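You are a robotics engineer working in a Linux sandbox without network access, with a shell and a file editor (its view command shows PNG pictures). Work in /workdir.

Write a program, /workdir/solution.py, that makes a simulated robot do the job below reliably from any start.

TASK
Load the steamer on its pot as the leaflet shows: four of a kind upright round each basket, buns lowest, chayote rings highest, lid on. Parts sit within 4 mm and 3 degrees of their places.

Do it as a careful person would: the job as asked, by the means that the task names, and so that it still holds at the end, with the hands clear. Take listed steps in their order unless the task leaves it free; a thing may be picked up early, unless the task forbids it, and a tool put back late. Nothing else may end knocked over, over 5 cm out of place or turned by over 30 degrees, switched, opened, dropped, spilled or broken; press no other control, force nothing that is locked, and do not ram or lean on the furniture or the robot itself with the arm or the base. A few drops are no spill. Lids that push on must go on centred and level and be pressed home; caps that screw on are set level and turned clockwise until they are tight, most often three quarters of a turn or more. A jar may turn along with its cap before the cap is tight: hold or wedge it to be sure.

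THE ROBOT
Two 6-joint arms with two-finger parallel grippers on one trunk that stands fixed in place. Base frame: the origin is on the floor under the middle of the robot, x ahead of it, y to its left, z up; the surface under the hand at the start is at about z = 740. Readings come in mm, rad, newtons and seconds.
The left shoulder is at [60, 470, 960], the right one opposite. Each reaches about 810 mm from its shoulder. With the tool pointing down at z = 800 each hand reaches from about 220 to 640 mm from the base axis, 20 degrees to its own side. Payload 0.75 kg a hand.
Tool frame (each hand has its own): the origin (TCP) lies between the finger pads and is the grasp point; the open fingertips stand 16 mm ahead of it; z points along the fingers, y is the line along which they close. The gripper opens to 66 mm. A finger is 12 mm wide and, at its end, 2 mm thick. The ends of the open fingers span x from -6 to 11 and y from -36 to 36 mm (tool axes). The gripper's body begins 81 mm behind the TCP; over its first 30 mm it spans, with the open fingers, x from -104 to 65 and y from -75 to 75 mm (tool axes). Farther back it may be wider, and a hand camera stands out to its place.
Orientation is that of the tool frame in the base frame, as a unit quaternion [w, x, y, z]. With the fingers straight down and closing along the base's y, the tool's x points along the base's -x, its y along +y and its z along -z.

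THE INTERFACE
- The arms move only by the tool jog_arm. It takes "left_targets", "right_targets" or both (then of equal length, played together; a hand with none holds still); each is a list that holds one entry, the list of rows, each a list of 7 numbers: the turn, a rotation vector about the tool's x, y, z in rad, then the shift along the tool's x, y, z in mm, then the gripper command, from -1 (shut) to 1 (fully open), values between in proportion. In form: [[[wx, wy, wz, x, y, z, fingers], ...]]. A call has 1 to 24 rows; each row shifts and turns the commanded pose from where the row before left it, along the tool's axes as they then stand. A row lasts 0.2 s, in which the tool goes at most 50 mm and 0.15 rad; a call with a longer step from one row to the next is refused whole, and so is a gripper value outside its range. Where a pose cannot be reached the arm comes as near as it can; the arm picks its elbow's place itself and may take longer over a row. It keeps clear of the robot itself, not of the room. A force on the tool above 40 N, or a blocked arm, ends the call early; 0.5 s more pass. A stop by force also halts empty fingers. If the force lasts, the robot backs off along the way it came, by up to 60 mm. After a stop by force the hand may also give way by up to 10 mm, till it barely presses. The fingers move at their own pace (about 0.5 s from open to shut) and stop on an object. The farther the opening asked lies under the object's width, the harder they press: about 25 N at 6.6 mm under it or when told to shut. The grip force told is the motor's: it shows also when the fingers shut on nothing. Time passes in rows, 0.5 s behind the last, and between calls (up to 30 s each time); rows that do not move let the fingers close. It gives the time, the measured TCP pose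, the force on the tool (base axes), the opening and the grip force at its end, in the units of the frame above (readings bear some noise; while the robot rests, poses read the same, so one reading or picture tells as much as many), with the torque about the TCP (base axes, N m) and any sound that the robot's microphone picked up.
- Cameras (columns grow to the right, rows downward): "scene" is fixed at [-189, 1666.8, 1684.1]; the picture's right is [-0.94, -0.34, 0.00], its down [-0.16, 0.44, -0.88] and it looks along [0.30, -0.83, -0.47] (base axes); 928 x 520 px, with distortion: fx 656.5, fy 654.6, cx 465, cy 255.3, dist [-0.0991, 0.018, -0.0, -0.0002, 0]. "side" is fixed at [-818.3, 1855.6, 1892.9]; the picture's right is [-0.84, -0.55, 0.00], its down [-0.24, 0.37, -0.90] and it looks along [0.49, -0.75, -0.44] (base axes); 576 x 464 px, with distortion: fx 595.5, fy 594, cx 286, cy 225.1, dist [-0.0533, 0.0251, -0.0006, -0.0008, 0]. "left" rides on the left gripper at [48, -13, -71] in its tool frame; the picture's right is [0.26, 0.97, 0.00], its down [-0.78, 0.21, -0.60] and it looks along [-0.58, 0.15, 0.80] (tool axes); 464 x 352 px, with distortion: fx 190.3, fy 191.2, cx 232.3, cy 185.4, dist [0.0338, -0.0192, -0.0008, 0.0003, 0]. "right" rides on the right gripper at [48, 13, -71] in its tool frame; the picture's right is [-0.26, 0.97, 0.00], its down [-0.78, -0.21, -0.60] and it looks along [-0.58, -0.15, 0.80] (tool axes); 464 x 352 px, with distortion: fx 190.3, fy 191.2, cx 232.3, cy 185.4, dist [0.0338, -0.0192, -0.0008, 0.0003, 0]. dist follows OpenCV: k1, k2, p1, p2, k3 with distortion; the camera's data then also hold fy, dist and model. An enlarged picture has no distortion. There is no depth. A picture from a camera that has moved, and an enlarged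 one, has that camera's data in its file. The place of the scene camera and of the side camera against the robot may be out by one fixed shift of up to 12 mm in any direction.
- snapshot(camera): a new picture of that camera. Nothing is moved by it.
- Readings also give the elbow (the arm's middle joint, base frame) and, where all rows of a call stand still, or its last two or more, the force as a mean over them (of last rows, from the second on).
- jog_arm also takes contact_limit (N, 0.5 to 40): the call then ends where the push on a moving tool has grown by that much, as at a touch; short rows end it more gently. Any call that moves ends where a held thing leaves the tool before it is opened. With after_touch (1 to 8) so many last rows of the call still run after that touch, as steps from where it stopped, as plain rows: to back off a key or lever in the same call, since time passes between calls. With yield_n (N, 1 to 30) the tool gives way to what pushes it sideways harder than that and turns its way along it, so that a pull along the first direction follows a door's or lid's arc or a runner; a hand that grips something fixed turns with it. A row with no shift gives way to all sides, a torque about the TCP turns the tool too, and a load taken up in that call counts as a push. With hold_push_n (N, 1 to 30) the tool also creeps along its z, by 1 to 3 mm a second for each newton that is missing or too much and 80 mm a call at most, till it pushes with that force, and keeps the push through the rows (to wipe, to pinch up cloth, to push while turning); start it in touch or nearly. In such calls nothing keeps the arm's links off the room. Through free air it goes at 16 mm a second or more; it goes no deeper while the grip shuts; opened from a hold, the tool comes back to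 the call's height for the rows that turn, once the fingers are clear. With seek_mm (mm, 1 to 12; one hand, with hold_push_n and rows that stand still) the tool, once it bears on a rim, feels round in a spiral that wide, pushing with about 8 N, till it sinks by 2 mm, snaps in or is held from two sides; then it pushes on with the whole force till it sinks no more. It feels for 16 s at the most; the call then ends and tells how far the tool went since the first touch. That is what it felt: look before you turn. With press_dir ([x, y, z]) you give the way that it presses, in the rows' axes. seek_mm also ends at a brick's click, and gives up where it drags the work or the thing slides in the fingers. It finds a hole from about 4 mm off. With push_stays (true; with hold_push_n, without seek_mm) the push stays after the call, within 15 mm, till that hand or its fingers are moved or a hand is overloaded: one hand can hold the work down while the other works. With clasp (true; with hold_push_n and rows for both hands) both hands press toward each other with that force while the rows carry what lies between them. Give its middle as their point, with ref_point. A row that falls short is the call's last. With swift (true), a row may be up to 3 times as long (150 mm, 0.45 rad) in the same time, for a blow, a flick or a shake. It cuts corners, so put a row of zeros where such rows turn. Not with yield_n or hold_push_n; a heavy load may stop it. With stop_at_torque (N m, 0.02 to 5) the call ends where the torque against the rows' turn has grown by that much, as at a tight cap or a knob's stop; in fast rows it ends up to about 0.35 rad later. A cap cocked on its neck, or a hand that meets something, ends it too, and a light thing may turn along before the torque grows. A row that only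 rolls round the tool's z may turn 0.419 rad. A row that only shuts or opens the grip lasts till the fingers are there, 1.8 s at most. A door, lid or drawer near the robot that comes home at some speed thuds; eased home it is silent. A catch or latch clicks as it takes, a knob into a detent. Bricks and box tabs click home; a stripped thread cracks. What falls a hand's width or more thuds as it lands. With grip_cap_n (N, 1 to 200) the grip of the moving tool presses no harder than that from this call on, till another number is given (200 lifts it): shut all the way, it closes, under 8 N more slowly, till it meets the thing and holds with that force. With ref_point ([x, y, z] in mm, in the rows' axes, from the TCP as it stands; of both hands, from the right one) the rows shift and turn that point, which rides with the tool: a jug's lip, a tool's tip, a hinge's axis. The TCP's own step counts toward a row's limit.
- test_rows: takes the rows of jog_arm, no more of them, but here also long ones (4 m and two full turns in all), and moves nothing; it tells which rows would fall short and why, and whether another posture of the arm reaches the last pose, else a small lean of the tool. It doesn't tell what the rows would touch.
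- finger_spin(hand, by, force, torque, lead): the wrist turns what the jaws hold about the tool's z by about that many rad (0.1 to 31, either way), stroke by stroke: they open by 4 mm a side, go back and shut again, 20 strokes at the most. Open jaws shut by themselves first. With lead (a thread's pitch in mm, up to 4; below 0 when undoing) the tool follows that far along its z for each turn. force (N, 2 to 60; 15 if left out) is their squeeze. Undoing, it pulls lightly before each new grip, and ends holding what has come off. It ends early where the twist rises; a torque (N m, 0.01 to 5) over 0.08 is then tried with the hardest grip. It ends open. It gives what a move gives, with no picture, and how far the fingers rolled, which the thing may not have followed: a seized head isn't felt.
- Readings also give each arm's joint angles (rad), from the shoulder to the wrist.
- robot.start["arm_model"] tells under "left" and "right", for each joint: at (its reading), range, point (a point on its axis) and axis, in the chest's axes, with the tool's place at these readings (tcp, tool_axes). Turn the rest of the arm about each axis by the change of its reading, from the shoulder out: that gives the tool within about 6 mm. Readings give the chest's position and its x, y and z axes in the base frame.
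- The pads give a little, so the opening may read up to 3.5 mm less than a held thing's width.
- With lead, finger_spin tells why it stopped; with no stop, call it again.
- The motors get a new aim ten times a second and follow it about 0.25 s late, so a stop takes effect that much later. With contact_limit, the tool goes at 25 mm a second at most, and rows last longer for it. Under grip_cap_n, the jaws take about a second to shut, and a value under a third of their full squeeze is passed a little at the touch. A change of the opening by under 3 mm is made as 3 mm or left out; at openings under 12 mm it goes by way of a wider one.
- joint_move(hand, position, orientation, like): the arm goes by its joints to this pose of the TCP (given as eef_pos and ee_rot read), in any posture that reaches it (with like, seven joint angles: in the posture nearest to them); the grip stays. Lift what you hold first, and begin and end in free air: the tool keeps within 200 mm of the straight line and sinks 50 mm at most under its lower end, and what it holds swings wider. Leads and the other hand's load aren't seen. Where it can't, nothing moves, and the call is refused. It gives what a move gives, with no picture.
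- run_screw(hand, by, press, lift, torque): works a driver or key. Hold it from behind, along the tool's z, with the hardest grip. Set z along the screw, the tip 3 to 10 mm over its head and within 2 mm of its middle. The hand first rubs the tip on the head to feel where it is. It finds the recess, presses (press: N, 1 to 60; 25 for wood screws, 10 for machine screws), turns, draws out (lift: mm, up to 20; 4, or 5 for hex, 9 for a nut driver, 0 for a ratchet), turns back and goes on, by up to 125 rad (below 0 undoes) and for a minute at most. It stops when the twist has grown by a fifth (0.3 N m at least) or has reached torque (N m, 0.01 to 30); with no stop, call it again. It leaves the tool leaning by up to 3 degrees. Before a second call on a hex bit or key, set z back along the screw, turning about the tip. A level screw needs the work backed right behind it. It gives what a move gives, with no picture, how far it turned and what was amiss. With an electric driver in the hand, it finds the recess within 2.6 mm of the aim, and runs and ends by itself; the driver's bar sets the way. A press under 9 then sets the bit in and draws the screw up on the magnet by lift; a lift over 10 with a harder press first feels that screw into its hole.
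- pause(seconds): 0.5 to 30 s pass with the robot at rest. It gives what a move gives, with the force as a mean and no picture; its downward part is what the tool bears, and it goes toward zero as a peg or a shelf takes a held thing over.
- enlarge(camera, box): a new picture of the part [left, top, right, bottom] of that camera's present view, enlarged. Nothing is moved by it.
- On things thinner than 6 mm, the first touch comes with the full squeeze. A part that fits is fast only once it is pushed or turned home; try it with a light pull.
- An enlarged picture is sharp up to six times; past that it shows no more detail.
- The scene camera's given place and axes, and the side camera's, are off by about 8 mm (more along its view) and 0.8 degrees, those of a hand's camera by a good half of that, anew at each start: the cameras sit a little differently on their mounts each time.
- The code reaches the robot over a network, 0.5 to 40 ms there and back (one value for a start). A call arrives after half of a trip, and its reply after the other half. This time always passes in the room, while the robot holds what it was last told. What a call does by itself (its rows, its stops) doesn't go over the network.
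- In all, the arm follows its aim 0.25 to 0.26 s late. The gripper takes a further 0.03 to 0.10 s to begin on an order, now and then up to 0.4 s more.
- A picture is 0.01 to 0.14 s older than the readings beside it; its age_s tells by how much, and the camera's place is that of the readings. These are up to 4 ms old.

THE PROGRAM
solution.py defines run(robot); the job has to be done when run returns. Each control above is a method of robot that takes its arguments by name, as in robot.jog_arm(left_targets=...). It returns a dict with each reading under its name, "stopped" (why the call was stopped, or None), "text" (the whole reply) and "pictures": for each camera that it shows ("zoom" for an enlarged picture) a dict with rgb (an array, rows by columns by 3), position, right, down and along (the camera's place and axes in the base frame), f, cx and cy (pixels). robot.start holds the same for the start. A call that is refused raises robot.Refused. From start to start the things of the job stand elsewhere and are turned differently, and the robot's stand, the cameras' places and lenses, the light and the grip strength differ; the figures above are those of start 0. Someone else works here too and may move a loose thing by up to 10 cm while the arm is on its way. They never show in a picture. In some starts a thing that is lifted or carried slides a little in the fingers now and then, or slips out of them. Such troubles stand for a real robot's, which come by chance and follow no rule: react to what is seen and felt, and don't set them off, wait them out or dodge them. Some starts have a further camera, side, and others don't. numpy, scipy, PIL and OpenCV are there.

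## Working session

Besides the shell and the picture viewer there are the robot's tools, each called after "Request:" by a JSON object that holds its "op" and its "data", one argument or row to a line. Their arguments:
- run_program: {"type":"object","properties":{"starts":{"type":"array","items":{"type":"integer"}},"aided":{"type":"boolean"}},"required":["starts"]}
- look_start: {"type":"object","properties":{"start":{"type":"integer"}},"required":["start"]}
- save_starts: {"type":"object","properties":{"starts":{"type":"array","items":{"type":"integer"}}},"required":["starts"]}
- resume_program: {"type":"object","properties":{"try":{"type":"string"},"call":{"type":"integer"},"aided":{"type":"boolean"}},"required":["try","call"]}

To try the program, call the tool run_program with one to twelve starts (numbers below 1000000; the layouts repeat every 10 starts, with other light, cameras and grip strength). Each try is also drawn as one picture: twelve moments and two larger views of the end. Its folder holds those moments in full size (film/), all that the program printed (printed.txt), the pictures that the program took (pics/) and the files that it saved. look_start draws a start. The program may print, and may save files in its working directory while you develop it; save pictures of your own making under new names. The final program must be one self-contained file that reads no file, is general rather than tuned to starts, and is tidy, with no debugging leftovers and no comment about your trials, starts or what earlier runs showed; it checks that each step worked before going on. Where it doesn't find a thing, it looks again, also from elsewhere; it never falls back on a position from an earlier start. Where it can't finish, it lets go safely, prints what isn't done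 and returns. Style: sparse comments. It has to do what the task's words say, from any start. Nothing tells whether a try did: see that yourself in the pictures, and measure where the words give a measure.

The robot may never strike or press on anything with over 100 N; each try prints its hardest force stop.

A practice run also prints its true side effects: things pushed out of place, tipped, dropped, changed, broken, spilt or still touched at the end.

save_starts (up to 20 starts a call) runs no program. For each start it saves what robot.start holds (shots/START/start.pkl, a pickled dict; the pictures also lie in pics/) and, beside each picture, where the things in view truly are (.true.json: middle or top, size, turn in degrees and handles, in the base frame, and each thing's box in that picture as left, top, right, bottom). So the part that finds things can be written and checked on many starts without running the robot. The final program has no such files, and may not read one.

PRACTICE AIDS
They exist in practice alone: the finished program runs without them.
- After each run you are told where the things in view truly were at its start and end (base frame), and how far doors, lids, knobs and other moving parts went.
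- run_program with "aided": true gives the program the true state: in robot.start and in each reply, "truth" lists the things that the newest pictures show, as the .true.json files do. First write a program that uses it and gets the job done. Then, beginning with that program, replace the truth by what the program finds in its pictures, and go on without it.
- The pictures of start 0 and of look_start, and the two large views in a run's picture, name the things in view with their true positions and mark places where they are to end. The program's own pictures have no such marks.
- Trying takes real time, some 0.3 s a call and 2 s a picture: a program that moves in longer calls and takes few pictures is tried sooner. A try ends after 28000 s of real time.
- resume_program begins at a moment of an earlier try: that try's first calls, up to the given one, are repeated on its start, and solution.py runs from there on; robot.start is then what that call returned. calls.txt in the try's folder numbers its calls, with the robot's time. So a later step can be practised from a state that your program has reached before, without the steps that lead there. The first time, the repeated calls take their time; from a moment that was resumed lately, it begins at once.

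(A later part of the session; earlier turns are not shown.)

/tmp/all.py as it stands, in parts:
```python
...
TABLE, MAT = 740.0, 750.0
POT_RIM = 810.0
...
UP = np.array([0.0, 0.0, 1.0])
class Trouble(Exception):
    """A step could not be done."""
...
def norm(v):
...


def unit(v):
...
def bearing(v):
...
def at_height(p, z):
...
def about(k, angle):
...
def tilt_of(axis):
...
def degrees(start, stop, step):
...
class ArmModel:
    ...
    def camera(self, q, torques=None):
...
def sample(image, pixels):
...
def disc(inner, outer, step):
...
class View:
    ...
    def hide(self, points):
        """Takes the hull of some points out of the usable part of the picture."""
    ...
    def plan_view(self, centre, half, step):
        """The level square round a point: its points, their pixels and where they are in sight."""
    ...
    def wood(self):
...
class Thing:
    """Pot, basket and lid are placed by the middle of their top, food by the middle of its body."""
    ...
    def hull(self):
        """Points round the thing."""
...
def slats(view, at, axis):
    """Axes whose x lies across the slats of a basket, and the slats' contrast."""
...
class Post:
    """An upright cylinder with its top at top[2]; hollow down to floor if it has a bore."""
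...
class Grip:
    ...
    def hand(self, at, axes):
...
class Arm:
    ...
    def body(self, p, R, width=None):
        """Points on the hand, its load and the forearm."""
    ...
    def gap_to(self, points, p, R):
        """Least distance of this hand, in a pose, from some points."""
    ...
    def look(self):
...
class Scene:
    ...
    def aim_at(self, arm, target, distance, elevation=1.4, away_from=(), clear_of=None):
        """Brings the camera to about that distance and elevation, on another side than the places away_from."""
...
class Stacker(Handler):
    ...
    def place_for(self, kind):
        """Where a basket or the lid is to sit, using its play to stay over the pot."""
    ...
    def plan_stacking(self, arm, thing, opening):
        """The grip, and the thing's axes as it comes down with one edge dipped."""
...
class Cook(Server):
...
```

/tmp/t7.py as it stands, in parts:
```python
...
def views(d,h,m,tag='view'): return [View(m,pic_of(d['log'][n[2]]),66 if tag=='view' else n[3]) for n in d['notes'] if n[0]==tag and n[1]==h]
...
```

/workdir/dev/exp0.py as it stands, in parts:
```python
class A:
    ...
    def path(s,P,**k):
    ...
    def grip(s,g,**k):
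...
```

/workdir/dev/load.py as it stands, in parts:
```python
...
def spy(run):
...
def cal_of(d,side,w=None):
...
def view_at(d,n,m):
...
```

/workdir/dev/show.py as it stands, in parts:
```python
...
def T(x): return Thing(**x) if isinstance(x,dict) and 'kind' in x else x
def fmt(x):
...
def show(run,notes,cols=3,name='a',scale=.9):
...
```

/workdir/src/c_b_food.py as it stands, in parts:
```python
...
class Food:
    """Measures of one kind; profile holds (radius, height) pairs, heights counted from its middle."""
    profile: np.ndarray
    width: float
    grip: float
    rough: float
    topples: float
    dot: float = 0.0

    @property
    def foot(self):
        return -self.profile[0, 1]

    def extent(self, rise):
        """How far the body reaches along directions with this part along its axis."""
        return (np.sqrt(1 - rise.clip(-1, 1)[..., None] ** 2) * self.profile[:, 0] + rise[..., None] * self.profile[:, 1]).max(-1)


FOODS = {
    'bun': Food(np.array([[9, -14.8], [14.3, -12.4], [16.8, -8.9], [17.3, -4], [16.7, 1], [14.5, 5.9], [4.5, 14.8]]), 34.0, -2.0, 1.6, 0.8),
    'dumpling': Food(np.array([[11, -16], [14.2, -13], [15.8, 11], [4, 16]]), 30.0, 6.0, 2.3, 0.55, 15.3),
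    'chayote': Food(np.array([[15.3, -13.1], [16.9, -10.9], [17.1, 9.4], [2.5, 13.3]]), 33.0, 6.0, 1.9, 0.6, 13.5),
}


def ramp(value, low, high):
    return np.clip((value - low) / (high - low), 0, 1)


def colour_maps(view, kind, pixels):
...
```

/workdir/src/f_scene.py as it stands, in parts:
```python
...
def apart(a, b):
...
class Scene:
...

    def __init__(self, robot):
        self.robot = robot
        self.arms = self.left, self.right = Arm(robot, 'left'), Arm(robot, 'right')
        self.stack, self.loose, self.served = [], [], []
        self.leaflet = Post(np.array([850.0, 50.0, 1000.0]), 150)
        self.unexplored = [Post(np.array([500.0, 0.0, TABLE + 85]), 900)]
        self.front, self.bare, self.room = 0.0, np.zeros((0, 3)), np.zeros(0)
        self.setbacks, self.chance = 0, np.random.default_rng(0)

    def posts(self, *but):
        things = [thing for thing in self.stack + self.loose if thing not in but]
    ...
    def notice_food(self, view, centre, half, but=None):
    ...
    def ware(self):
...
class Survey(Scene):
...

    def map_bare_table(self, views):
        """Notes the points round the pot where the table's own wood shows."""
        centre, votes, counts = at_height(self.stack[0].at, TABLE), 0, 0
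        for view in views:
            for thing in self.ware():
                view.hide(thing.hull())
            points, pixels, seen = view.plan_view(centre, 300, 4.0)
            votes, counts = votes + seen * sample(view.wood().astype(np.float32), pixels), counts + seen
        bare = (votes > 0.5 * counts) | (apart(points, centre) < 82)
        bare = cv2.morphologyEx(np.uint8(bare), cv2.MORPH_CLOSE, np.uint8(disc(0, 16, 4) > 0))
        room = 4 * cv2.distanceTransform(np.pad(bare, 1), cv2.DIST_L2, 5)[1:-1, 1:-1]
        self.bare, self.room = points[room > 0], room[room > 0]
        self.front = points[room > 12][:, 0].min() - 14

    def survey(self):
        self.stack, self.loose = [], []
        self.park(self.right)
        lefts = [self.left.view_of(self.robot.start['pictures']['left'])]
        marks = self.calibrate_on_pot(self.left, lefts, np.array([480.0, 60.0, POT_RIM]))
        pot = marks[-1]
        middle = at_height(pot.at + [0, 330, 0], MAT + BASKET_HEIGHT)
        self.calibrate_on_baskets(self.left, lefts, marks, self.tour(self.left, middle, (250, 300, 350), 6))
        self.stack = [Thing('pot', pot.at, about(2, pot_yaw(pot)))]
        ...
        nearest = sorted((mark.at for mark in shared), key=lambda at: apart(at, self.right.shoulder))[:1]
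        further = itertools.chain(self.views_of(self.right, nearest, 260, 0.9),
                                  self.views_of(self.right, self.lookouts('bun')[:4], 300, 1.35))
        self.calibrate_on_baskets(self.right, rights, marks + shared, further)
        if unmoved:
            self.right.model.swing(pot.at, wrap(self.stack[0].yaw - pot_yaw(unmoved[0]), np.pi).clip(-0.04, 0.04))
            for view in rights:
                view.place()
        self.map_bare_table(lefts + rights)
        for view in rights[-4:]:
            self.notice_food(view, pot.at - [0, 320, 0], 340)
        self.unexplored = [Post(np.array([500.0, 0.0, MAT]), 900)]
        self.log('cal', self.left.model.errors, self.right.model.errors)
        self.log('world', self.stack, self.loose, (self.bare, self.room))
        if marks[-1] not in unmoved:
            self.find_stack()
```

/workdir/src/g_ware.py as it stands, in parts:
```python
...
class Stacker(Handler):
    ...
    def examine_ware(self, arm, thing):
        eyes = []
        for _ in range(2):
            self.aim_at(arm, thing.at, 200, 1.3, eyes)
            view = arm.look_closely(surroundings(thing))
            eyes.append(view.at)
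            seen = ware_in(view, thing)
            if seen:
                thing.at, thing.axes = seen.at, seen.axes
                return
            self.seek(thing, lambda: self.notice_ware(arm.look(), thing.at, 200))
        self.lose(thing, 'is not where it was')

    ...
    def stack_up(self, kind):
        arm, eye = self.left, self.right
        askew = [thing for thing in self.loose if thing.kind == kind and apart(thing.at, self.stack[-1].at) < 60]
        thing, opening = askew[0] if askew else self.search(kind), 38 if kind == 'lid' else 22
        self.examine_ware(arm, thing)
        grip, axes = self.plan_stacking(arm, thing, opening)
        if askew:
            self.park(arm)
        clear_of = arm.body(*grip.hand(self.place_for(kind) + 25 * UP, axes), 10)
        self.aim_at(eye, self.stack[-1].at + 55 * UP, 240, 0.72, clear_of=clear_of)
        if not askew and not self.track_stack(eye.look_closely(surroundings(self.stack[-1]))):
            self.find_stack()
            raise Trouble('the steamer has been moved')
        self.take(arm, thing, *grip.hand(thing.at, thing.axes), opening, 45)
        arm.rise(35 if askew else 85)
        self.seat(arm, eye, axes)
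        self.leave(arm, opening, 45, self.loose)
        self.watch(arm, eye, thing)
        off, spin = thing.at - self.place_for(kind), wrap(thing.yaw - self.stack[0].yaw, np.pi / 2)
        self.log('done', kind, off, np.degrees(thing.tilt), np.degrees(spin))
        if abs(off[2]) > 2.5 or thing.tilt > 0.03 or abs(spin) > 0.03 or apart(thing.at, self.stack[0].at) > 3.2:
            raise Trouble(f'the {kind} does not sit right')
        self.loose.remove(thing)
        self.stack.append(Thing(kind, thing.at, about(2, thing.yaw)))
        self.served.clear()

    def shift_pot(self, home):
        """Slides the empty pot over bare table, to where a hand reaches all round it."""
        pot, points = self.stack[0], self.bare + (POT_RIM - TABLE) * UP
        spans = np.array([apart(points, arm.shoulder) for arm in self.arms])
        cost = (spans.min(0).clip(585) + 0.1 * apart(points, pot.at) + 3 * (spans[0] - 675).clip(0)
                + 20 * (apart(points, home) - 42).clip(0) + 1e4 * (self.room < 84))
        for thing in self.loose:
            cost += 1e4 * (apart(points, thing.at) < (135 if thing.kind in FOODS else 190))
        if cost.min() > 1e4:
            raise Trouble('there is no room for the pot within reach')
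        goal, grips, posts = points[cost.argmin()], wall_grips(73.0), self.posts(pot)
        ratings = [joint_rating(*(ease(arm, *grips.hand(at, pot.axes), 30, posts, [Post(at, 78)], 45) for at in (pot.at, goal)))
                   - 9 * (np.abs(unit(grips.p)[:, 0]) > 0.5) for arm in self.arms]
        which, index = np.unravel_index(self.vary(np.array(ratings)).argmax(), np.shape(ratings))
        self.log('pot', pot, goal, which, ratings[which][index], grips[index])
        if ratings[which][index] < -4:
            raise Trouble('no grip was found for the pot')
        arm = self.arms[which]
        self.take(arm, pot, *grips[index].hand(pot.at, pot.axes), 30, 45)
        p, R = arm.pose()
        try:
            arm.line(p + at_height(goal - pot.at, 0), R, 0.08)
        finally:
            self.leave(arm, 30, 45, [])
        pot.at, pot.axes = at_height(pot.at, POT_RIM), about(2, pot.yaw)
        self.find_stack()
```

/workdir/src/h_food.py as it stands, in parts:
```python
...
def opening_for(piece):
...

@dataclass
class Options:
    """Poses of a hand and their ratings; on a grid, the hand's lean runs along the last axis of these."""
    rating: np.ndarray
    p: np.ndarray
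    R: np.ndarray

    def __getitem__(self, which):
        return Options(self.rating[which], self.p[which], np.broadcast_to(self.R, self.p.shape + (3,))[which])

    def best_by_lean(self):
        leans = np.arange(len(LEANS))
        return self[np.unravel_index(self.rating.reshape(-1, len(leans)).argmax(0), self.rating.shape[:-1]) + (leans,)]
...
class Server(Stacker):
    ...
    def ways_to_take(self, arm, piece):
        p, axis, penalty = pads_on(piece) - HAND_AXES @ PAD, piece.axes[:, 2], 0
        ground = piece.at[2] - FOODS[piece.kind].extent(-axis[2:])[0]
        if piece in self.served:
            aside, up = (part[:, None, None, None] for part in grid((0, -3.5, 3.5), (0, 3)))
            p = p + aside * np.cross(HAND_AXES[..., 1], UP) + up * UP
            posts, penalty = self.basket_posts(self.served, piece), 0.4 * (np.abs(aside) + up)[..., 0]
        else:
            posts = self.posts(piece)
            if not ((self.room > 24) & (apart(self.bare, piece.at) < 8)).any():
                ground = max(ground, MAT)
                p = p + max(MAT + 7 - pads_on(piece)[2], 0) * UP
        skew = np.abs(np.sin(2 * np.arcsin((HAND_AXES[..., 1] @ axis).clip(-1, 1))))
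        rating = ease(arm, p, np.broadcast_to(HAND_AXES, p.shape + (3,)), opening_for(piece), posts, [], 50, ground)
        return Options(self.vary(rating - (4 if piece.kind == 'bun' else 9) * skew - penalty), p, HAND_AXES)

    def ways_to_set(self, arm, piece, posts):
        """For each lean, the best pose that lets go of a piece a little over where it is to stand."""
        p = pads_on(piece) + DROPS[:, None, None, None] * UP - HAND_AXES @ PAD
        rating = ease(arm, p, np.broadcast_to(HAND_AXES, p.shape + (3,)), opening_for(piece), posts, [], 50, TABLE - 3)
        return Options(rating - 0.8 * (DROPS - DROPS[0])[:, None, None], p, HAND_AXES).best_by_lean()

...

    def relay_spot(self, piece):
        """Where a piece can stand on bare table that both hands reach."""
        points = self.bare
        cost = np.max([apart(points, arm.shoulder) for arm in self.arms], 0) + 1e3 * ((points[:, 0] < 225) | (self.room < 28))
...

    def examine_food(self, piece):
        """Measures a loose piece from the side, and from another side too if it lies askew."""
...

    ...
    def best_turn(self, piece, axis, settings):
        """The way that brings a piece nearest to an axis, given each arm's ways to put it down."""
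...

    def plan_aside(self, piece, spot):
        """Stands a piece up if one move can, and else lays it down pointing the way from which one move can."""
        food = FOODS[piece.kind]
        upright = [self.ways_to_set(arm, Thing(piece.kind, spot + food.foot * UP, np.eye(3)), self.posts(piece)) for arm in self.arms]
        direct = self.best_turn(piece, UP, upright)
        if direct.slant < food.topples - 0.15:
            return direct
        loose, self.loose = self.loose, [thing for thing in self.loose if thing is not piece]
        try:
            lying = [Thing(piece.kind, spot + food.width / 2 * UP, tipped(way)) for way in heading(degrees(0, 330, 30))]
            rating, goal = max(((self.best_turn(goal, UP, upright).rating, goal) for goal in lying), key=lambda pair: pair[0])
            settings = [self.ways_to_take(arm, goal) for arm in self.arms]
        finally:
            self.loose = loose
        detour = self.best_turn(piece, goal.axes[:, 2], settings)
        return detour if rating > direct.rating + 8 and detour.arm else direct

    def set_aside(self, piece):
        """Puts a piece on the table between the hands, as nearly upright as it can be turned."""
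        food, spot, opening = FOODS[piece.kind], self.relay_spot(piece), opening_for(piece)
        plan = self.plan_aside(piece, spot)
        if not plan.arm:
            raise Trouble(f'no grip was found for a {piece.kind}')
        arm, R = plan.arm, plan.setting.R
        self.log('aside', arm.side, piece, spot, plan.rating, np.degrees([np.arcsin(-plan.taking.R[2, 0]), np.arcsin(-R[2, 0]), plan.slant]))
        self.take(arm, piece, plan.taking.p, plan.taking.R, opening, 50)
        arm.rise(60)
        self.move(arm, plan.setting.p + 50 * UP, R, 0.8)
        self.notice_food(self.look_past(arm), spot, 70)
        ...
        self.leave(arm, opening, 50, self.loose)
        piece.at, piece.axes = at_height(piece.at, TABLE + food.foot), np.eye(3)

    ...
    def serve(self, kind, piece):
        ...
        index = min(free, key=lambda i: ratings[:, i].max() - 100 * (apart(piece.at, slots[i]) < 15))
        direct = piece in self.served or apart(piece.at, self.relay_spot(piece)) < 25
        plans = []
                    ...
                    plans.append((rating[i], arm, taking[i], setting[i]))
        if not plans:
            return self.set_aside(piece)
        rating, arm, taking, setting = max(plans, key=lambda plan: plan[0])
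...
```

View /workdir/v/a.png

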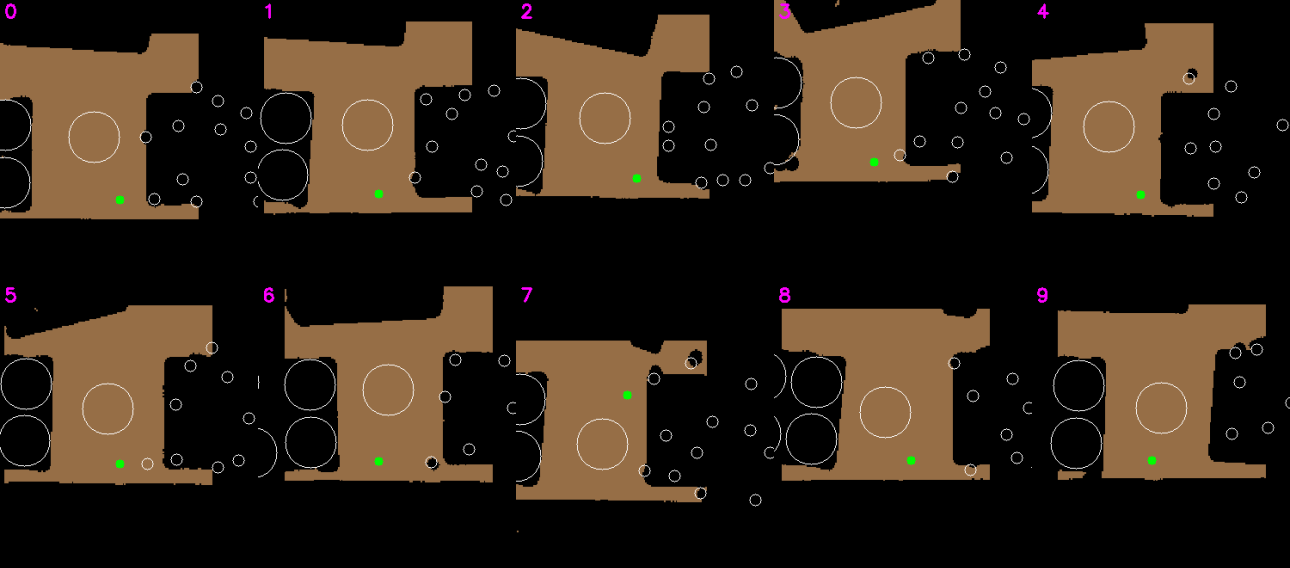

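```bash
cd /workdir && python3 - <<'E'
def sub(f,a,b,c=1):
    s=open(f).read();assert s.count(a)>=1,(f,a);open(f,'w').write(s.replace(a,b) if c==0 else s.replace(a,b,c))
def between(f,a,b,new):
    s=open(f).read();i=s.index(a);j=s.index(b,i);open(f,'w').write(s[:i]+new+s[j:])
f='src/c_b_food.py'
between(f,'@dataclass\nclass Food','    @property','''@dataclass
class Food:
    """Measures of one kind; profile holds (radius, height) pairs, and heights count from its middle."""
    profile: np.ndarray
    width: float
    grip: float
    rough: float
    topples: float
    lies: float
    dot: float = 0.0

''')
between(f,'FOODS = {','def ramp','''FOODS = {
    'bun': Food(np.array([[9, -14.8], [14.3, -12.4], [16.8, -8.9], [17.3, -4], [16.7, 1], [14.5, 5.9], [4.5, 14.8]]),
                width=34.0, grip=-2.0, rough=1.6, topples=0.8, lies=2.3),
    'dumpling': Food(np.array([[11, -16], [14.2, -13], [15.8, 11], [4, 16]]),
                     width=30.0, grip=6.0, rough=2.3, topples=0.55, lies=1.57, dot=15.3),
    'chayote': Food(np.array([[15.3, -13.1], [16.9, -10.9], [17.1, 9.4], [2.5, 13.3]]),
                    width=33.0, grip=6.0, rough=1.9, topples=0.6, lies=1.57, dot=13.5),
}


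''')
f='src/f_scene.py'
sub(f,"self.front, self.bare, self.room = 0.0, np.zeros((0, 3)), np.zeros(0)","self.front, self.ground, self.room = 0.0, np.zeros((0, 3)), np.zeros(0)")
between(f,'    def map_bare_table','    def survey','''    def map_table(self, views):
        """Notes the food, and the points of bare table and of the food's mat with the flat room round each."""
        centre, votes, counts = at_height(self.stack[0].at, TABLE), 0, 0
        for view in views:
            for thing in self.ware():
                view.hide(thing.hull())
            points, pixels, seen = view.plan_view(centre, 300, 4.0)
            votes, counts = votes + seen * sample(view.wood().astype(np.float32), pixels), counts + seen
        bare = (votes > 0.5 * counts) | (apart(points, centre) < 82)
        bare = cv2.morphologyEx(np.uint8(bare), cv2.MORPH_CLOSE, np.uint8(disc(0, 16, 4) > 0))
        room = 4 * cv2.distanceTransform(np.pad(bare, 1), cv2.DIST_L2, 5)[1:-1, 1:-1]
        self.front = points[room > 12][:, 0].min() - 14
        for view in views[-4:]:
            self.notice_food(view, centre - [0, 320, 0], 340)
        mat, pieces = 0 * bare, [(thing.at - points[0, 0])[1::-1] / 4 for thing in self.loose if thing.kind in FOODS]
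        if pieces:
            cv2.fillConvexPoly(mat, cv2.convexHull(np.int32(pieces)), 1)
        room += 4 * cv2.distanceTransform(1 - bare, cv2.DIST_L2, 5) * mat
        points[bare == 0, 2] = MAT
        self.ground, self.room = points[room > 0], room[room > 0]

''')
sub(f,"""        self.map_bare_table(lefts + rights)
        for view in rights[-4:]:
            self.notice_food(view, pot.at - [0, 320, 0], 340)
""","""        self.map_table(lefts + rights)
""")
sub(f,"(self.bare, self.room))","(self.ground, self.room))")
f='src/g_ware.py'
sub(f,"pot, points = self.stack[0], self.bare + (POT_RIM - TABLE) * UP","pot, points = self.stack[0], self.ground + (POT_RIM - TABLE) * UP")
sub(f,"1e4 * (self.room < 84))","1e4 * ((self.room < 84) | (points[:, 2] > POT_RIM)))")
f='src/h_food.py'
sub(f,"if not ((self.room > 24) & (apart(self.bare, piece.at) < 8)).any():","if not ((self.room > 24) & (self.ground[:, 2] < MAT) & (apart(self.ground, piece.at) < 8)).any():")
sub(f,"posts, [], 50, TABLE - 3)","posts, [], 50, piece.at[2] - FOODS[piece.kind].foot)")
between(f,'    def relay_spot','    def examine_food','''    def spare_spots(self, piece):
        """Free places to put a piece down, beginning with the one that both hands reach best."""
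        points = self.ground
        cost = np.max([apart(points, arm.shoulder) for arm in self.arms], 0) + 1e3 * ((points[:, 0] < 225) | (self.room < 28))
        cost += 6 * (55 - self.room).clip(0) + 4 * (160 - apart(points, self.stack[0].at)).clip(0)
        for thing in self.loose:
            if thing is not piece:
                cost += 12 * ((75 if thing.kind in FOODS else 135) - apart(points, thing.at)).clip(0)
        spots = []
        while len(spots) < 5 and cost.min() < 1000:
            spots.append(points[cost.argmin()])
            cost += 1e3 * (apart(points, spots[-1]) < 75)
        if not spots:
            raise Trouble('there is no room to put food down')
        return spots

''')
between(f,'    def plan_aside','        if not plan.arm','''    def plan_aside(self, piece, spot):
        """Stands a piece up if one move can, and else lays it down pointing the way from which one move can."""
        food = FOODS[piece.kind]
        upright = [self.ways_to_set(arm, Thing(piece.kind, spot + food.foot * UP, np.eye(3)), self.posts(piece)) for arm in self.arms]
        direct = self.best_turn(piece, UP, upright)
        if direct.rating > -5 or piece.tilt < food.topples:
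            return direct
        loose, self.loose = self.loose, [thing for thing in self.loose if thing is not piece]
        try:
            at = spot + food.extent(-np.cos([food.lies]))[0] * UP
            lying = [Thing(piece.kind, at, about(2, yaw) @ about(1, food.lies)) for yaw in degrees(0, 330, 30)]
            rating, goal = max(((self.best_turn(goal, UP, upright).rating, goal) for goal in lying), key=lambda pair: pair[0])
            settings = [self.ways_to_take(arm, goal) for arm in self.arms]
        finally:
            self.loose = loose
        detour = self.best_turn(piece, goal.axes[:, 2], settings)
        detour.rating = min(rating, detour.rating + 15) - 10
        return max(direct, detour, key=lambda plan: plan.rating)

    def set_aside(self, piece):
        """Puts a piece down between the hands, as nearly upright as it can be turned."""
        food, opening, plans = FOODS[piece.kind], opening_for(piece), []
        for spot in self.spare_spots(piece):
            plans.append((self.plan_aside(piece, spot), spot))
            if plans[-1][0].rating > -5:
                break
        plan, spot = max(plans, key=lambda pair: pair[0].rating)
''')
sub(f,"piece.at, piece.axes = at_height(piece.at, TABLE + food.foot), np.eye(3)","piece.at, piece.axes = at_height(piece.at, spot[2] + food.foot), np.eye(3)")
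sub(f,"self.relay_spot(piece)) < 25","self.spare_spots(piece)[0]) < 25")
E
sed -n '/def set_aside/,/def set_in_slot/p' src/h_food.py
cat > dev/cook.py <<'E'
exec(open('/workdir/dev/show.py').read().split("if __name__")[0])
class Done(Exception): pass
def cook(run,level=1):
    f='/tmp/cook_%s.pkl'%run;d=spy(run);w=[n for n in d['notes'] if n[1]=='world'][0]
    class Rb: start=d['start']
    s=Cook(Rb);s.log=lambda *a:print(*[fmt(x) for x in a])
    for a in s.arms: a.model=cal_of(d,a.side)
    s.stack=[T(x) for x in w[2]];s.loose=[T(x) for x in w[3]];s.unexplored=[]
    s.leaflet=Post(at_height(s.stack[0].at+[330,0,0],1000),150)
    if not os.path.exists(f):
        vs=[view_at(d,n,(s.left if d['log'][n][1]['camera']=='left' else s.right).model) for n in range(1,w[0]) if d['log'][n][0]=='snapshot']
        s.map_table(vs);pickle.dump((s.ground,s.room,s.front),open(f,'wb'))
    s.ground,s.room,s.front=pickle.load(open(f,'rb'))
    for i in range(level): s.stack.append(Thing('basket',s.stack[-1].at+48*UP,s.stack[0].axes))
    return s
E
cat > /tmp/x6.py <<'E'
exec(open('/workdir/dev/cook.py').read())
def best(s,p):
    plans=[]
    for spot in s.spare_spots(p):
        plans.append((s.plan_aside(p,spot),spot))
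        if plans[-1][0].rating>-5: break
    pl,spot=max(plans,key=lambda x:x[0].rating)
    if not pl.arm: return 'NONE',UP,spot
    a=pl.setting.R@pl.taking.R.T@p.axes[:,2];return '%s%s %.0f t%.0f'%(pl.arm.side[0],spot[:2].astype(int),pl.rating,np.degrees(tilt_of(a))),a,spot
for st,kind,at,tilt in [(7,'bun',[375,-388,753],131),(7,'dumpling',[633,-152,755],90),(7,'chayote',[234,-344,757],90),(4,'bun',[630,-95,753],131),(5,'chayote',[675,-264,757],90),(6,'dumpling',[615,-529,755],90)]:
    s=cook('017_start%d'%st,list(FOODS).index(kind)+1);base=[t for t in s.loose if apart(t.at,np.array(at))>35 and t.kind in list(FOODS)[list(FOODS).index(kind):] and t.kind!=kind]
    out=[];t=time.time()
    for az in (0,90,180,270):
        p=Thing(kind,np.array(at,float),about(2,np.radians(az))@about(1,np.radians(tilt)));s.loose=base+[p]
        o,a,spot=best(s,p)
        if tilt_of(a)>.9:
            p.at=spot+15*UP;p.axes=about(2,bearing(a))@about(1,FOODS[kind].lies);o+=' > '+best(s,p)[0]
        out.append(o)
    print(st,kind[:3],' | '.join(out),'%.0fs'%(time.time()-t))
E
python3 /tmp/x6.py
```

```text
    def set_aside(self, piece):
        """Puts a piece down between the hands, as nearly upright as it can be turned."""
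        food, opening, plans = FOODS[piece.kind], opening_for(piece), []
        for spot in self.spare_spots(piece):
            plans.append((self.plan_aside(piece, spot), spot))
            if plans[-1][0].rating > -5:
                break
        plan, spot = max(plans, key=lambda pair: pair[0].rating)
        if not plan.arm:
            raise Trouble(f'no grip was found for a {piece.kind}')
        arm, R = plan.arm, plan.setting.R
        self.log('aside', arm.side, piece, spot, plan.rating, np.degrees([np.arcsin(-plan.taking.R[2, 0]), np.arcsin(-R[2, 0]), plan.slant]))
        self.take(arm, piece, plan.taking.p, plan.taking.R, opening, 50)
        arm.rise(60)
        self.move(arm, plan.setting.p + 50 * UP, R, 0.8)
        self.notice_food(self.look_past(arm), spot, 70)
        if any(apart(thing.at, spot) < 48 for thing in self.loose):
            raise Trouble('the place for putting food down is taken')
        p = spot + (food.extent(-piece.axes[2:, 2])[0] + DROPS[0]) * UP - R @ arm.grip.point
        arm.lower(at_height(p, max(p[2], plan.setting.p[2] - 1)), R, arm.grip.point, 3, 1.5, 2)
        self.leave(arm, opening, 50, self.loose)
        piece.at, piece.axes = at_height(piece.at, spot[2] + food.foot), np.eye(3)

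    def set_in_slot(self, arm, index, p, R):
7 bun r[487 -82] -25 t131 > r[487 -82] -15 t37 | r[487 -82] -25 t131 > r[487 -82] -15 t37 | r[487 -82] -25 t136 > r[487 -82] -15 t37 | r[487 -82] -24 t36 32s
7 dum r[363 -82] -3 t90 > r[363 -82] 7 t0 | r[363 -82] -3 t90 > r[363 -82] 7 t0 | r[363 -82] 3 t0 | r[363 -82] -3 t90 > r[363 -82] 7 t0 6s
7 cha r[315 -82] 5 t0 | r[315 -82] -4 t90 > r[315 -82] 6 t0 | r[315 -82] -4 t90 > r[315 -82] 6 t0 | r[315 -82] -4 t90 > r[315 -82] 6 t0 6s
4 bun r[ 352 -154] -25 t131 > r[ 352 -154] -15 t37 | r[ 352 -154] -25 t131 > r[ 352 -154] -15 t37 | r[ 352 -154] -25 t131 > r[ 352 -154] -15 t37 | r[ 352 -154] -25 t131 > r[ 352 -154] -15 t37 53s
5 cha r[ 381 -179] -4 t90 > r[325   0] 5 t5 | r[ 381 -179] -4 t90 > r[325   0] 5 t5 | r[325   0] 4 t10 | r[ 381 -179] -4 t90 > r[325   0] 5 t5 23s
6 dum r[332   0] -5 t90 > l[332   0] 5 t5 | r[332   0] 0 t5 | r[332   0] 1 t10 | r[332   0] 1 t10 3s
```

```bash
cd /workdir && sed -i 's/topples=0.8, lies=2.3/topples=0.95, lies=2.3/' src/c_b_food.py && cat > /tmp/x9.py <<'E'
exec(open('/workdir/dev/cook.py').read())
for st in range(10):
  out=[]
  for lv in range(4):
    s=cook('017_start%d'%st,lv);kind='lid' if lv==3 else 'basket';s.log=lambda *a:None
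    ws=sorted([t for t in s.loose if t.kind=='basket'],key=lambda t:apart(t.at,s.stack[0].at-[200,0,0]))
    s.loose=[t for t in s.loose if t not in ws[:lv]]
    th=[t for t in s.loose if t.kind==kind]
    if not th: out.append('-');continue
    th=min(th,key=lambda t:apart(t.at,s.stack[0].at-[200,0,0]))
    try: grip,axes=s.plan_stacking(s.left,th,22 if lv<3 else 38)
    except Trouble as e: out.append('nogrip');continue
    c=s.left.body(*grip.hand(s.place_for(kind)+25*UP,axes),10);tg=s.stack[-1].at+55*UP
    def mv(arm,p,R,*a):
        e=p+R@arm.model.camera_at;out.append('el%2.0f d%3.0f gap%3.0f'%(np.degrees(np.arcsin(unit(e-tg)[2])),norm(e-tg),arm.gap_to(c,p,R)))
    s.move=mv;s.aim_at(s.right,tg,240,0.72,clear_of=c)
  print(st,' | '.join(out))
E
python3 /tmp/x9.py
```

```text
0 el40 d240 gap 79 | el40 d240 gap 79 | el40 d240 gap 79 | el35 d324 gap147
1 el40 d240 gap 94 | el40 d240 gap 79 | el40 d240 gap 81 | el35 d276 gap 79
2 el40 d240 gap 92 | el40 d240 gap115 | el40 d240 gap111 | el35 d276 gap 84
3 el40 d240 gap101 | el35 d240 gap 82 | el35 d276 gap 75 | el35 d480 gap272
4 el40 d240 gap 78 | el40 d240 gap101 | el35 d240 gap106 | el35 d384 gap126
5 el40 d240 gap106 | el40 d240 gap 89 | el40 d240 gap 78 | el35 d276 gap 79
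6 el40 d240 gap111 | el40 d240 gap 97 | el35 d240 gap 78 | el40 d276 gap104
7 el40 d480 gap209 | el40 d324 gap 75 | el40 d240 gap 87 | el40 d324 gap 98
8 el40 d240 gap111 | el40 d240 gap109 | el40 d240 gap 79 | el35 d276 gap 85
9 el40 d240 gap 77 | el40 d240 gap 92 | el40 d240 gap 83 | el40 d276 gap 83
```

```bash
cd /workdir && python3 - <<'E'
def sub(f,a,b,c=1):
    s=open(f).read();assert s.count(a)>=1,(f,a);open(f,'w').write(s.replace(a,b) if c==0 else s.replace(a,b,c))
f='src/g_ware.py'
sub(f,"""        thing.at, thing.axes = seen.at, seen.axes
        if arm.held:
""","""        if thing.kind == 'basket' and slats(view, seen.at, seen.axes[:, 2])[1] < 0.03:
            across, contrast = slats(arm.look(), seen.at, seen.axes[:, 2])
            self.log('own', contrast)
            if contrast < 0.03:
                raise Trouble('the slats of the basket were not seen')
            seen.axes = across @ about(2, np.pi * (across[:, 0] @ seen.axes[:, 0] < 0))
        thing.at, thing.axes = seen.at, seen.axes
        if arm.held:
""")
sub(f,"""        self.aim_at(eye, self.stack[-1].at + 55 * UP, 240, 0.72, clear_of=clear_of)
""","""        self.aim_at(eye, self.stack[-1].at + 55 * UP, 240, 0.72, self.watched_from, clear_of)
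        self.watched_from.append(eye.model.camera(eye.q)[0])
""")
sub(f,"""        self.served.clear()
""","""        self.served.clear()
        self.watched_from.clear()
""")
sub('src/f_scene.py',"        self.setbacks, self.chance = 0, np.random.default_rng(0)\n","        self.setbacks, self.chance = 0, np.random.default_rng(0)\n        self.watched_from, self.unsure = [], False\n")
sub('src/i_job.py',"""    def __init__(self, robot):
        super().__init__(robot)
        self.unsure = False

""","")
f='src/h_food.py'
sub(f,"        if not plans:\n            return self.set_aside(piece)","        if not plans or self.setbacks > 2 and not direct:\n            return self.set_aside(piece)")
E
dev/build.sh spy
```

```text
2265 solution.py
```

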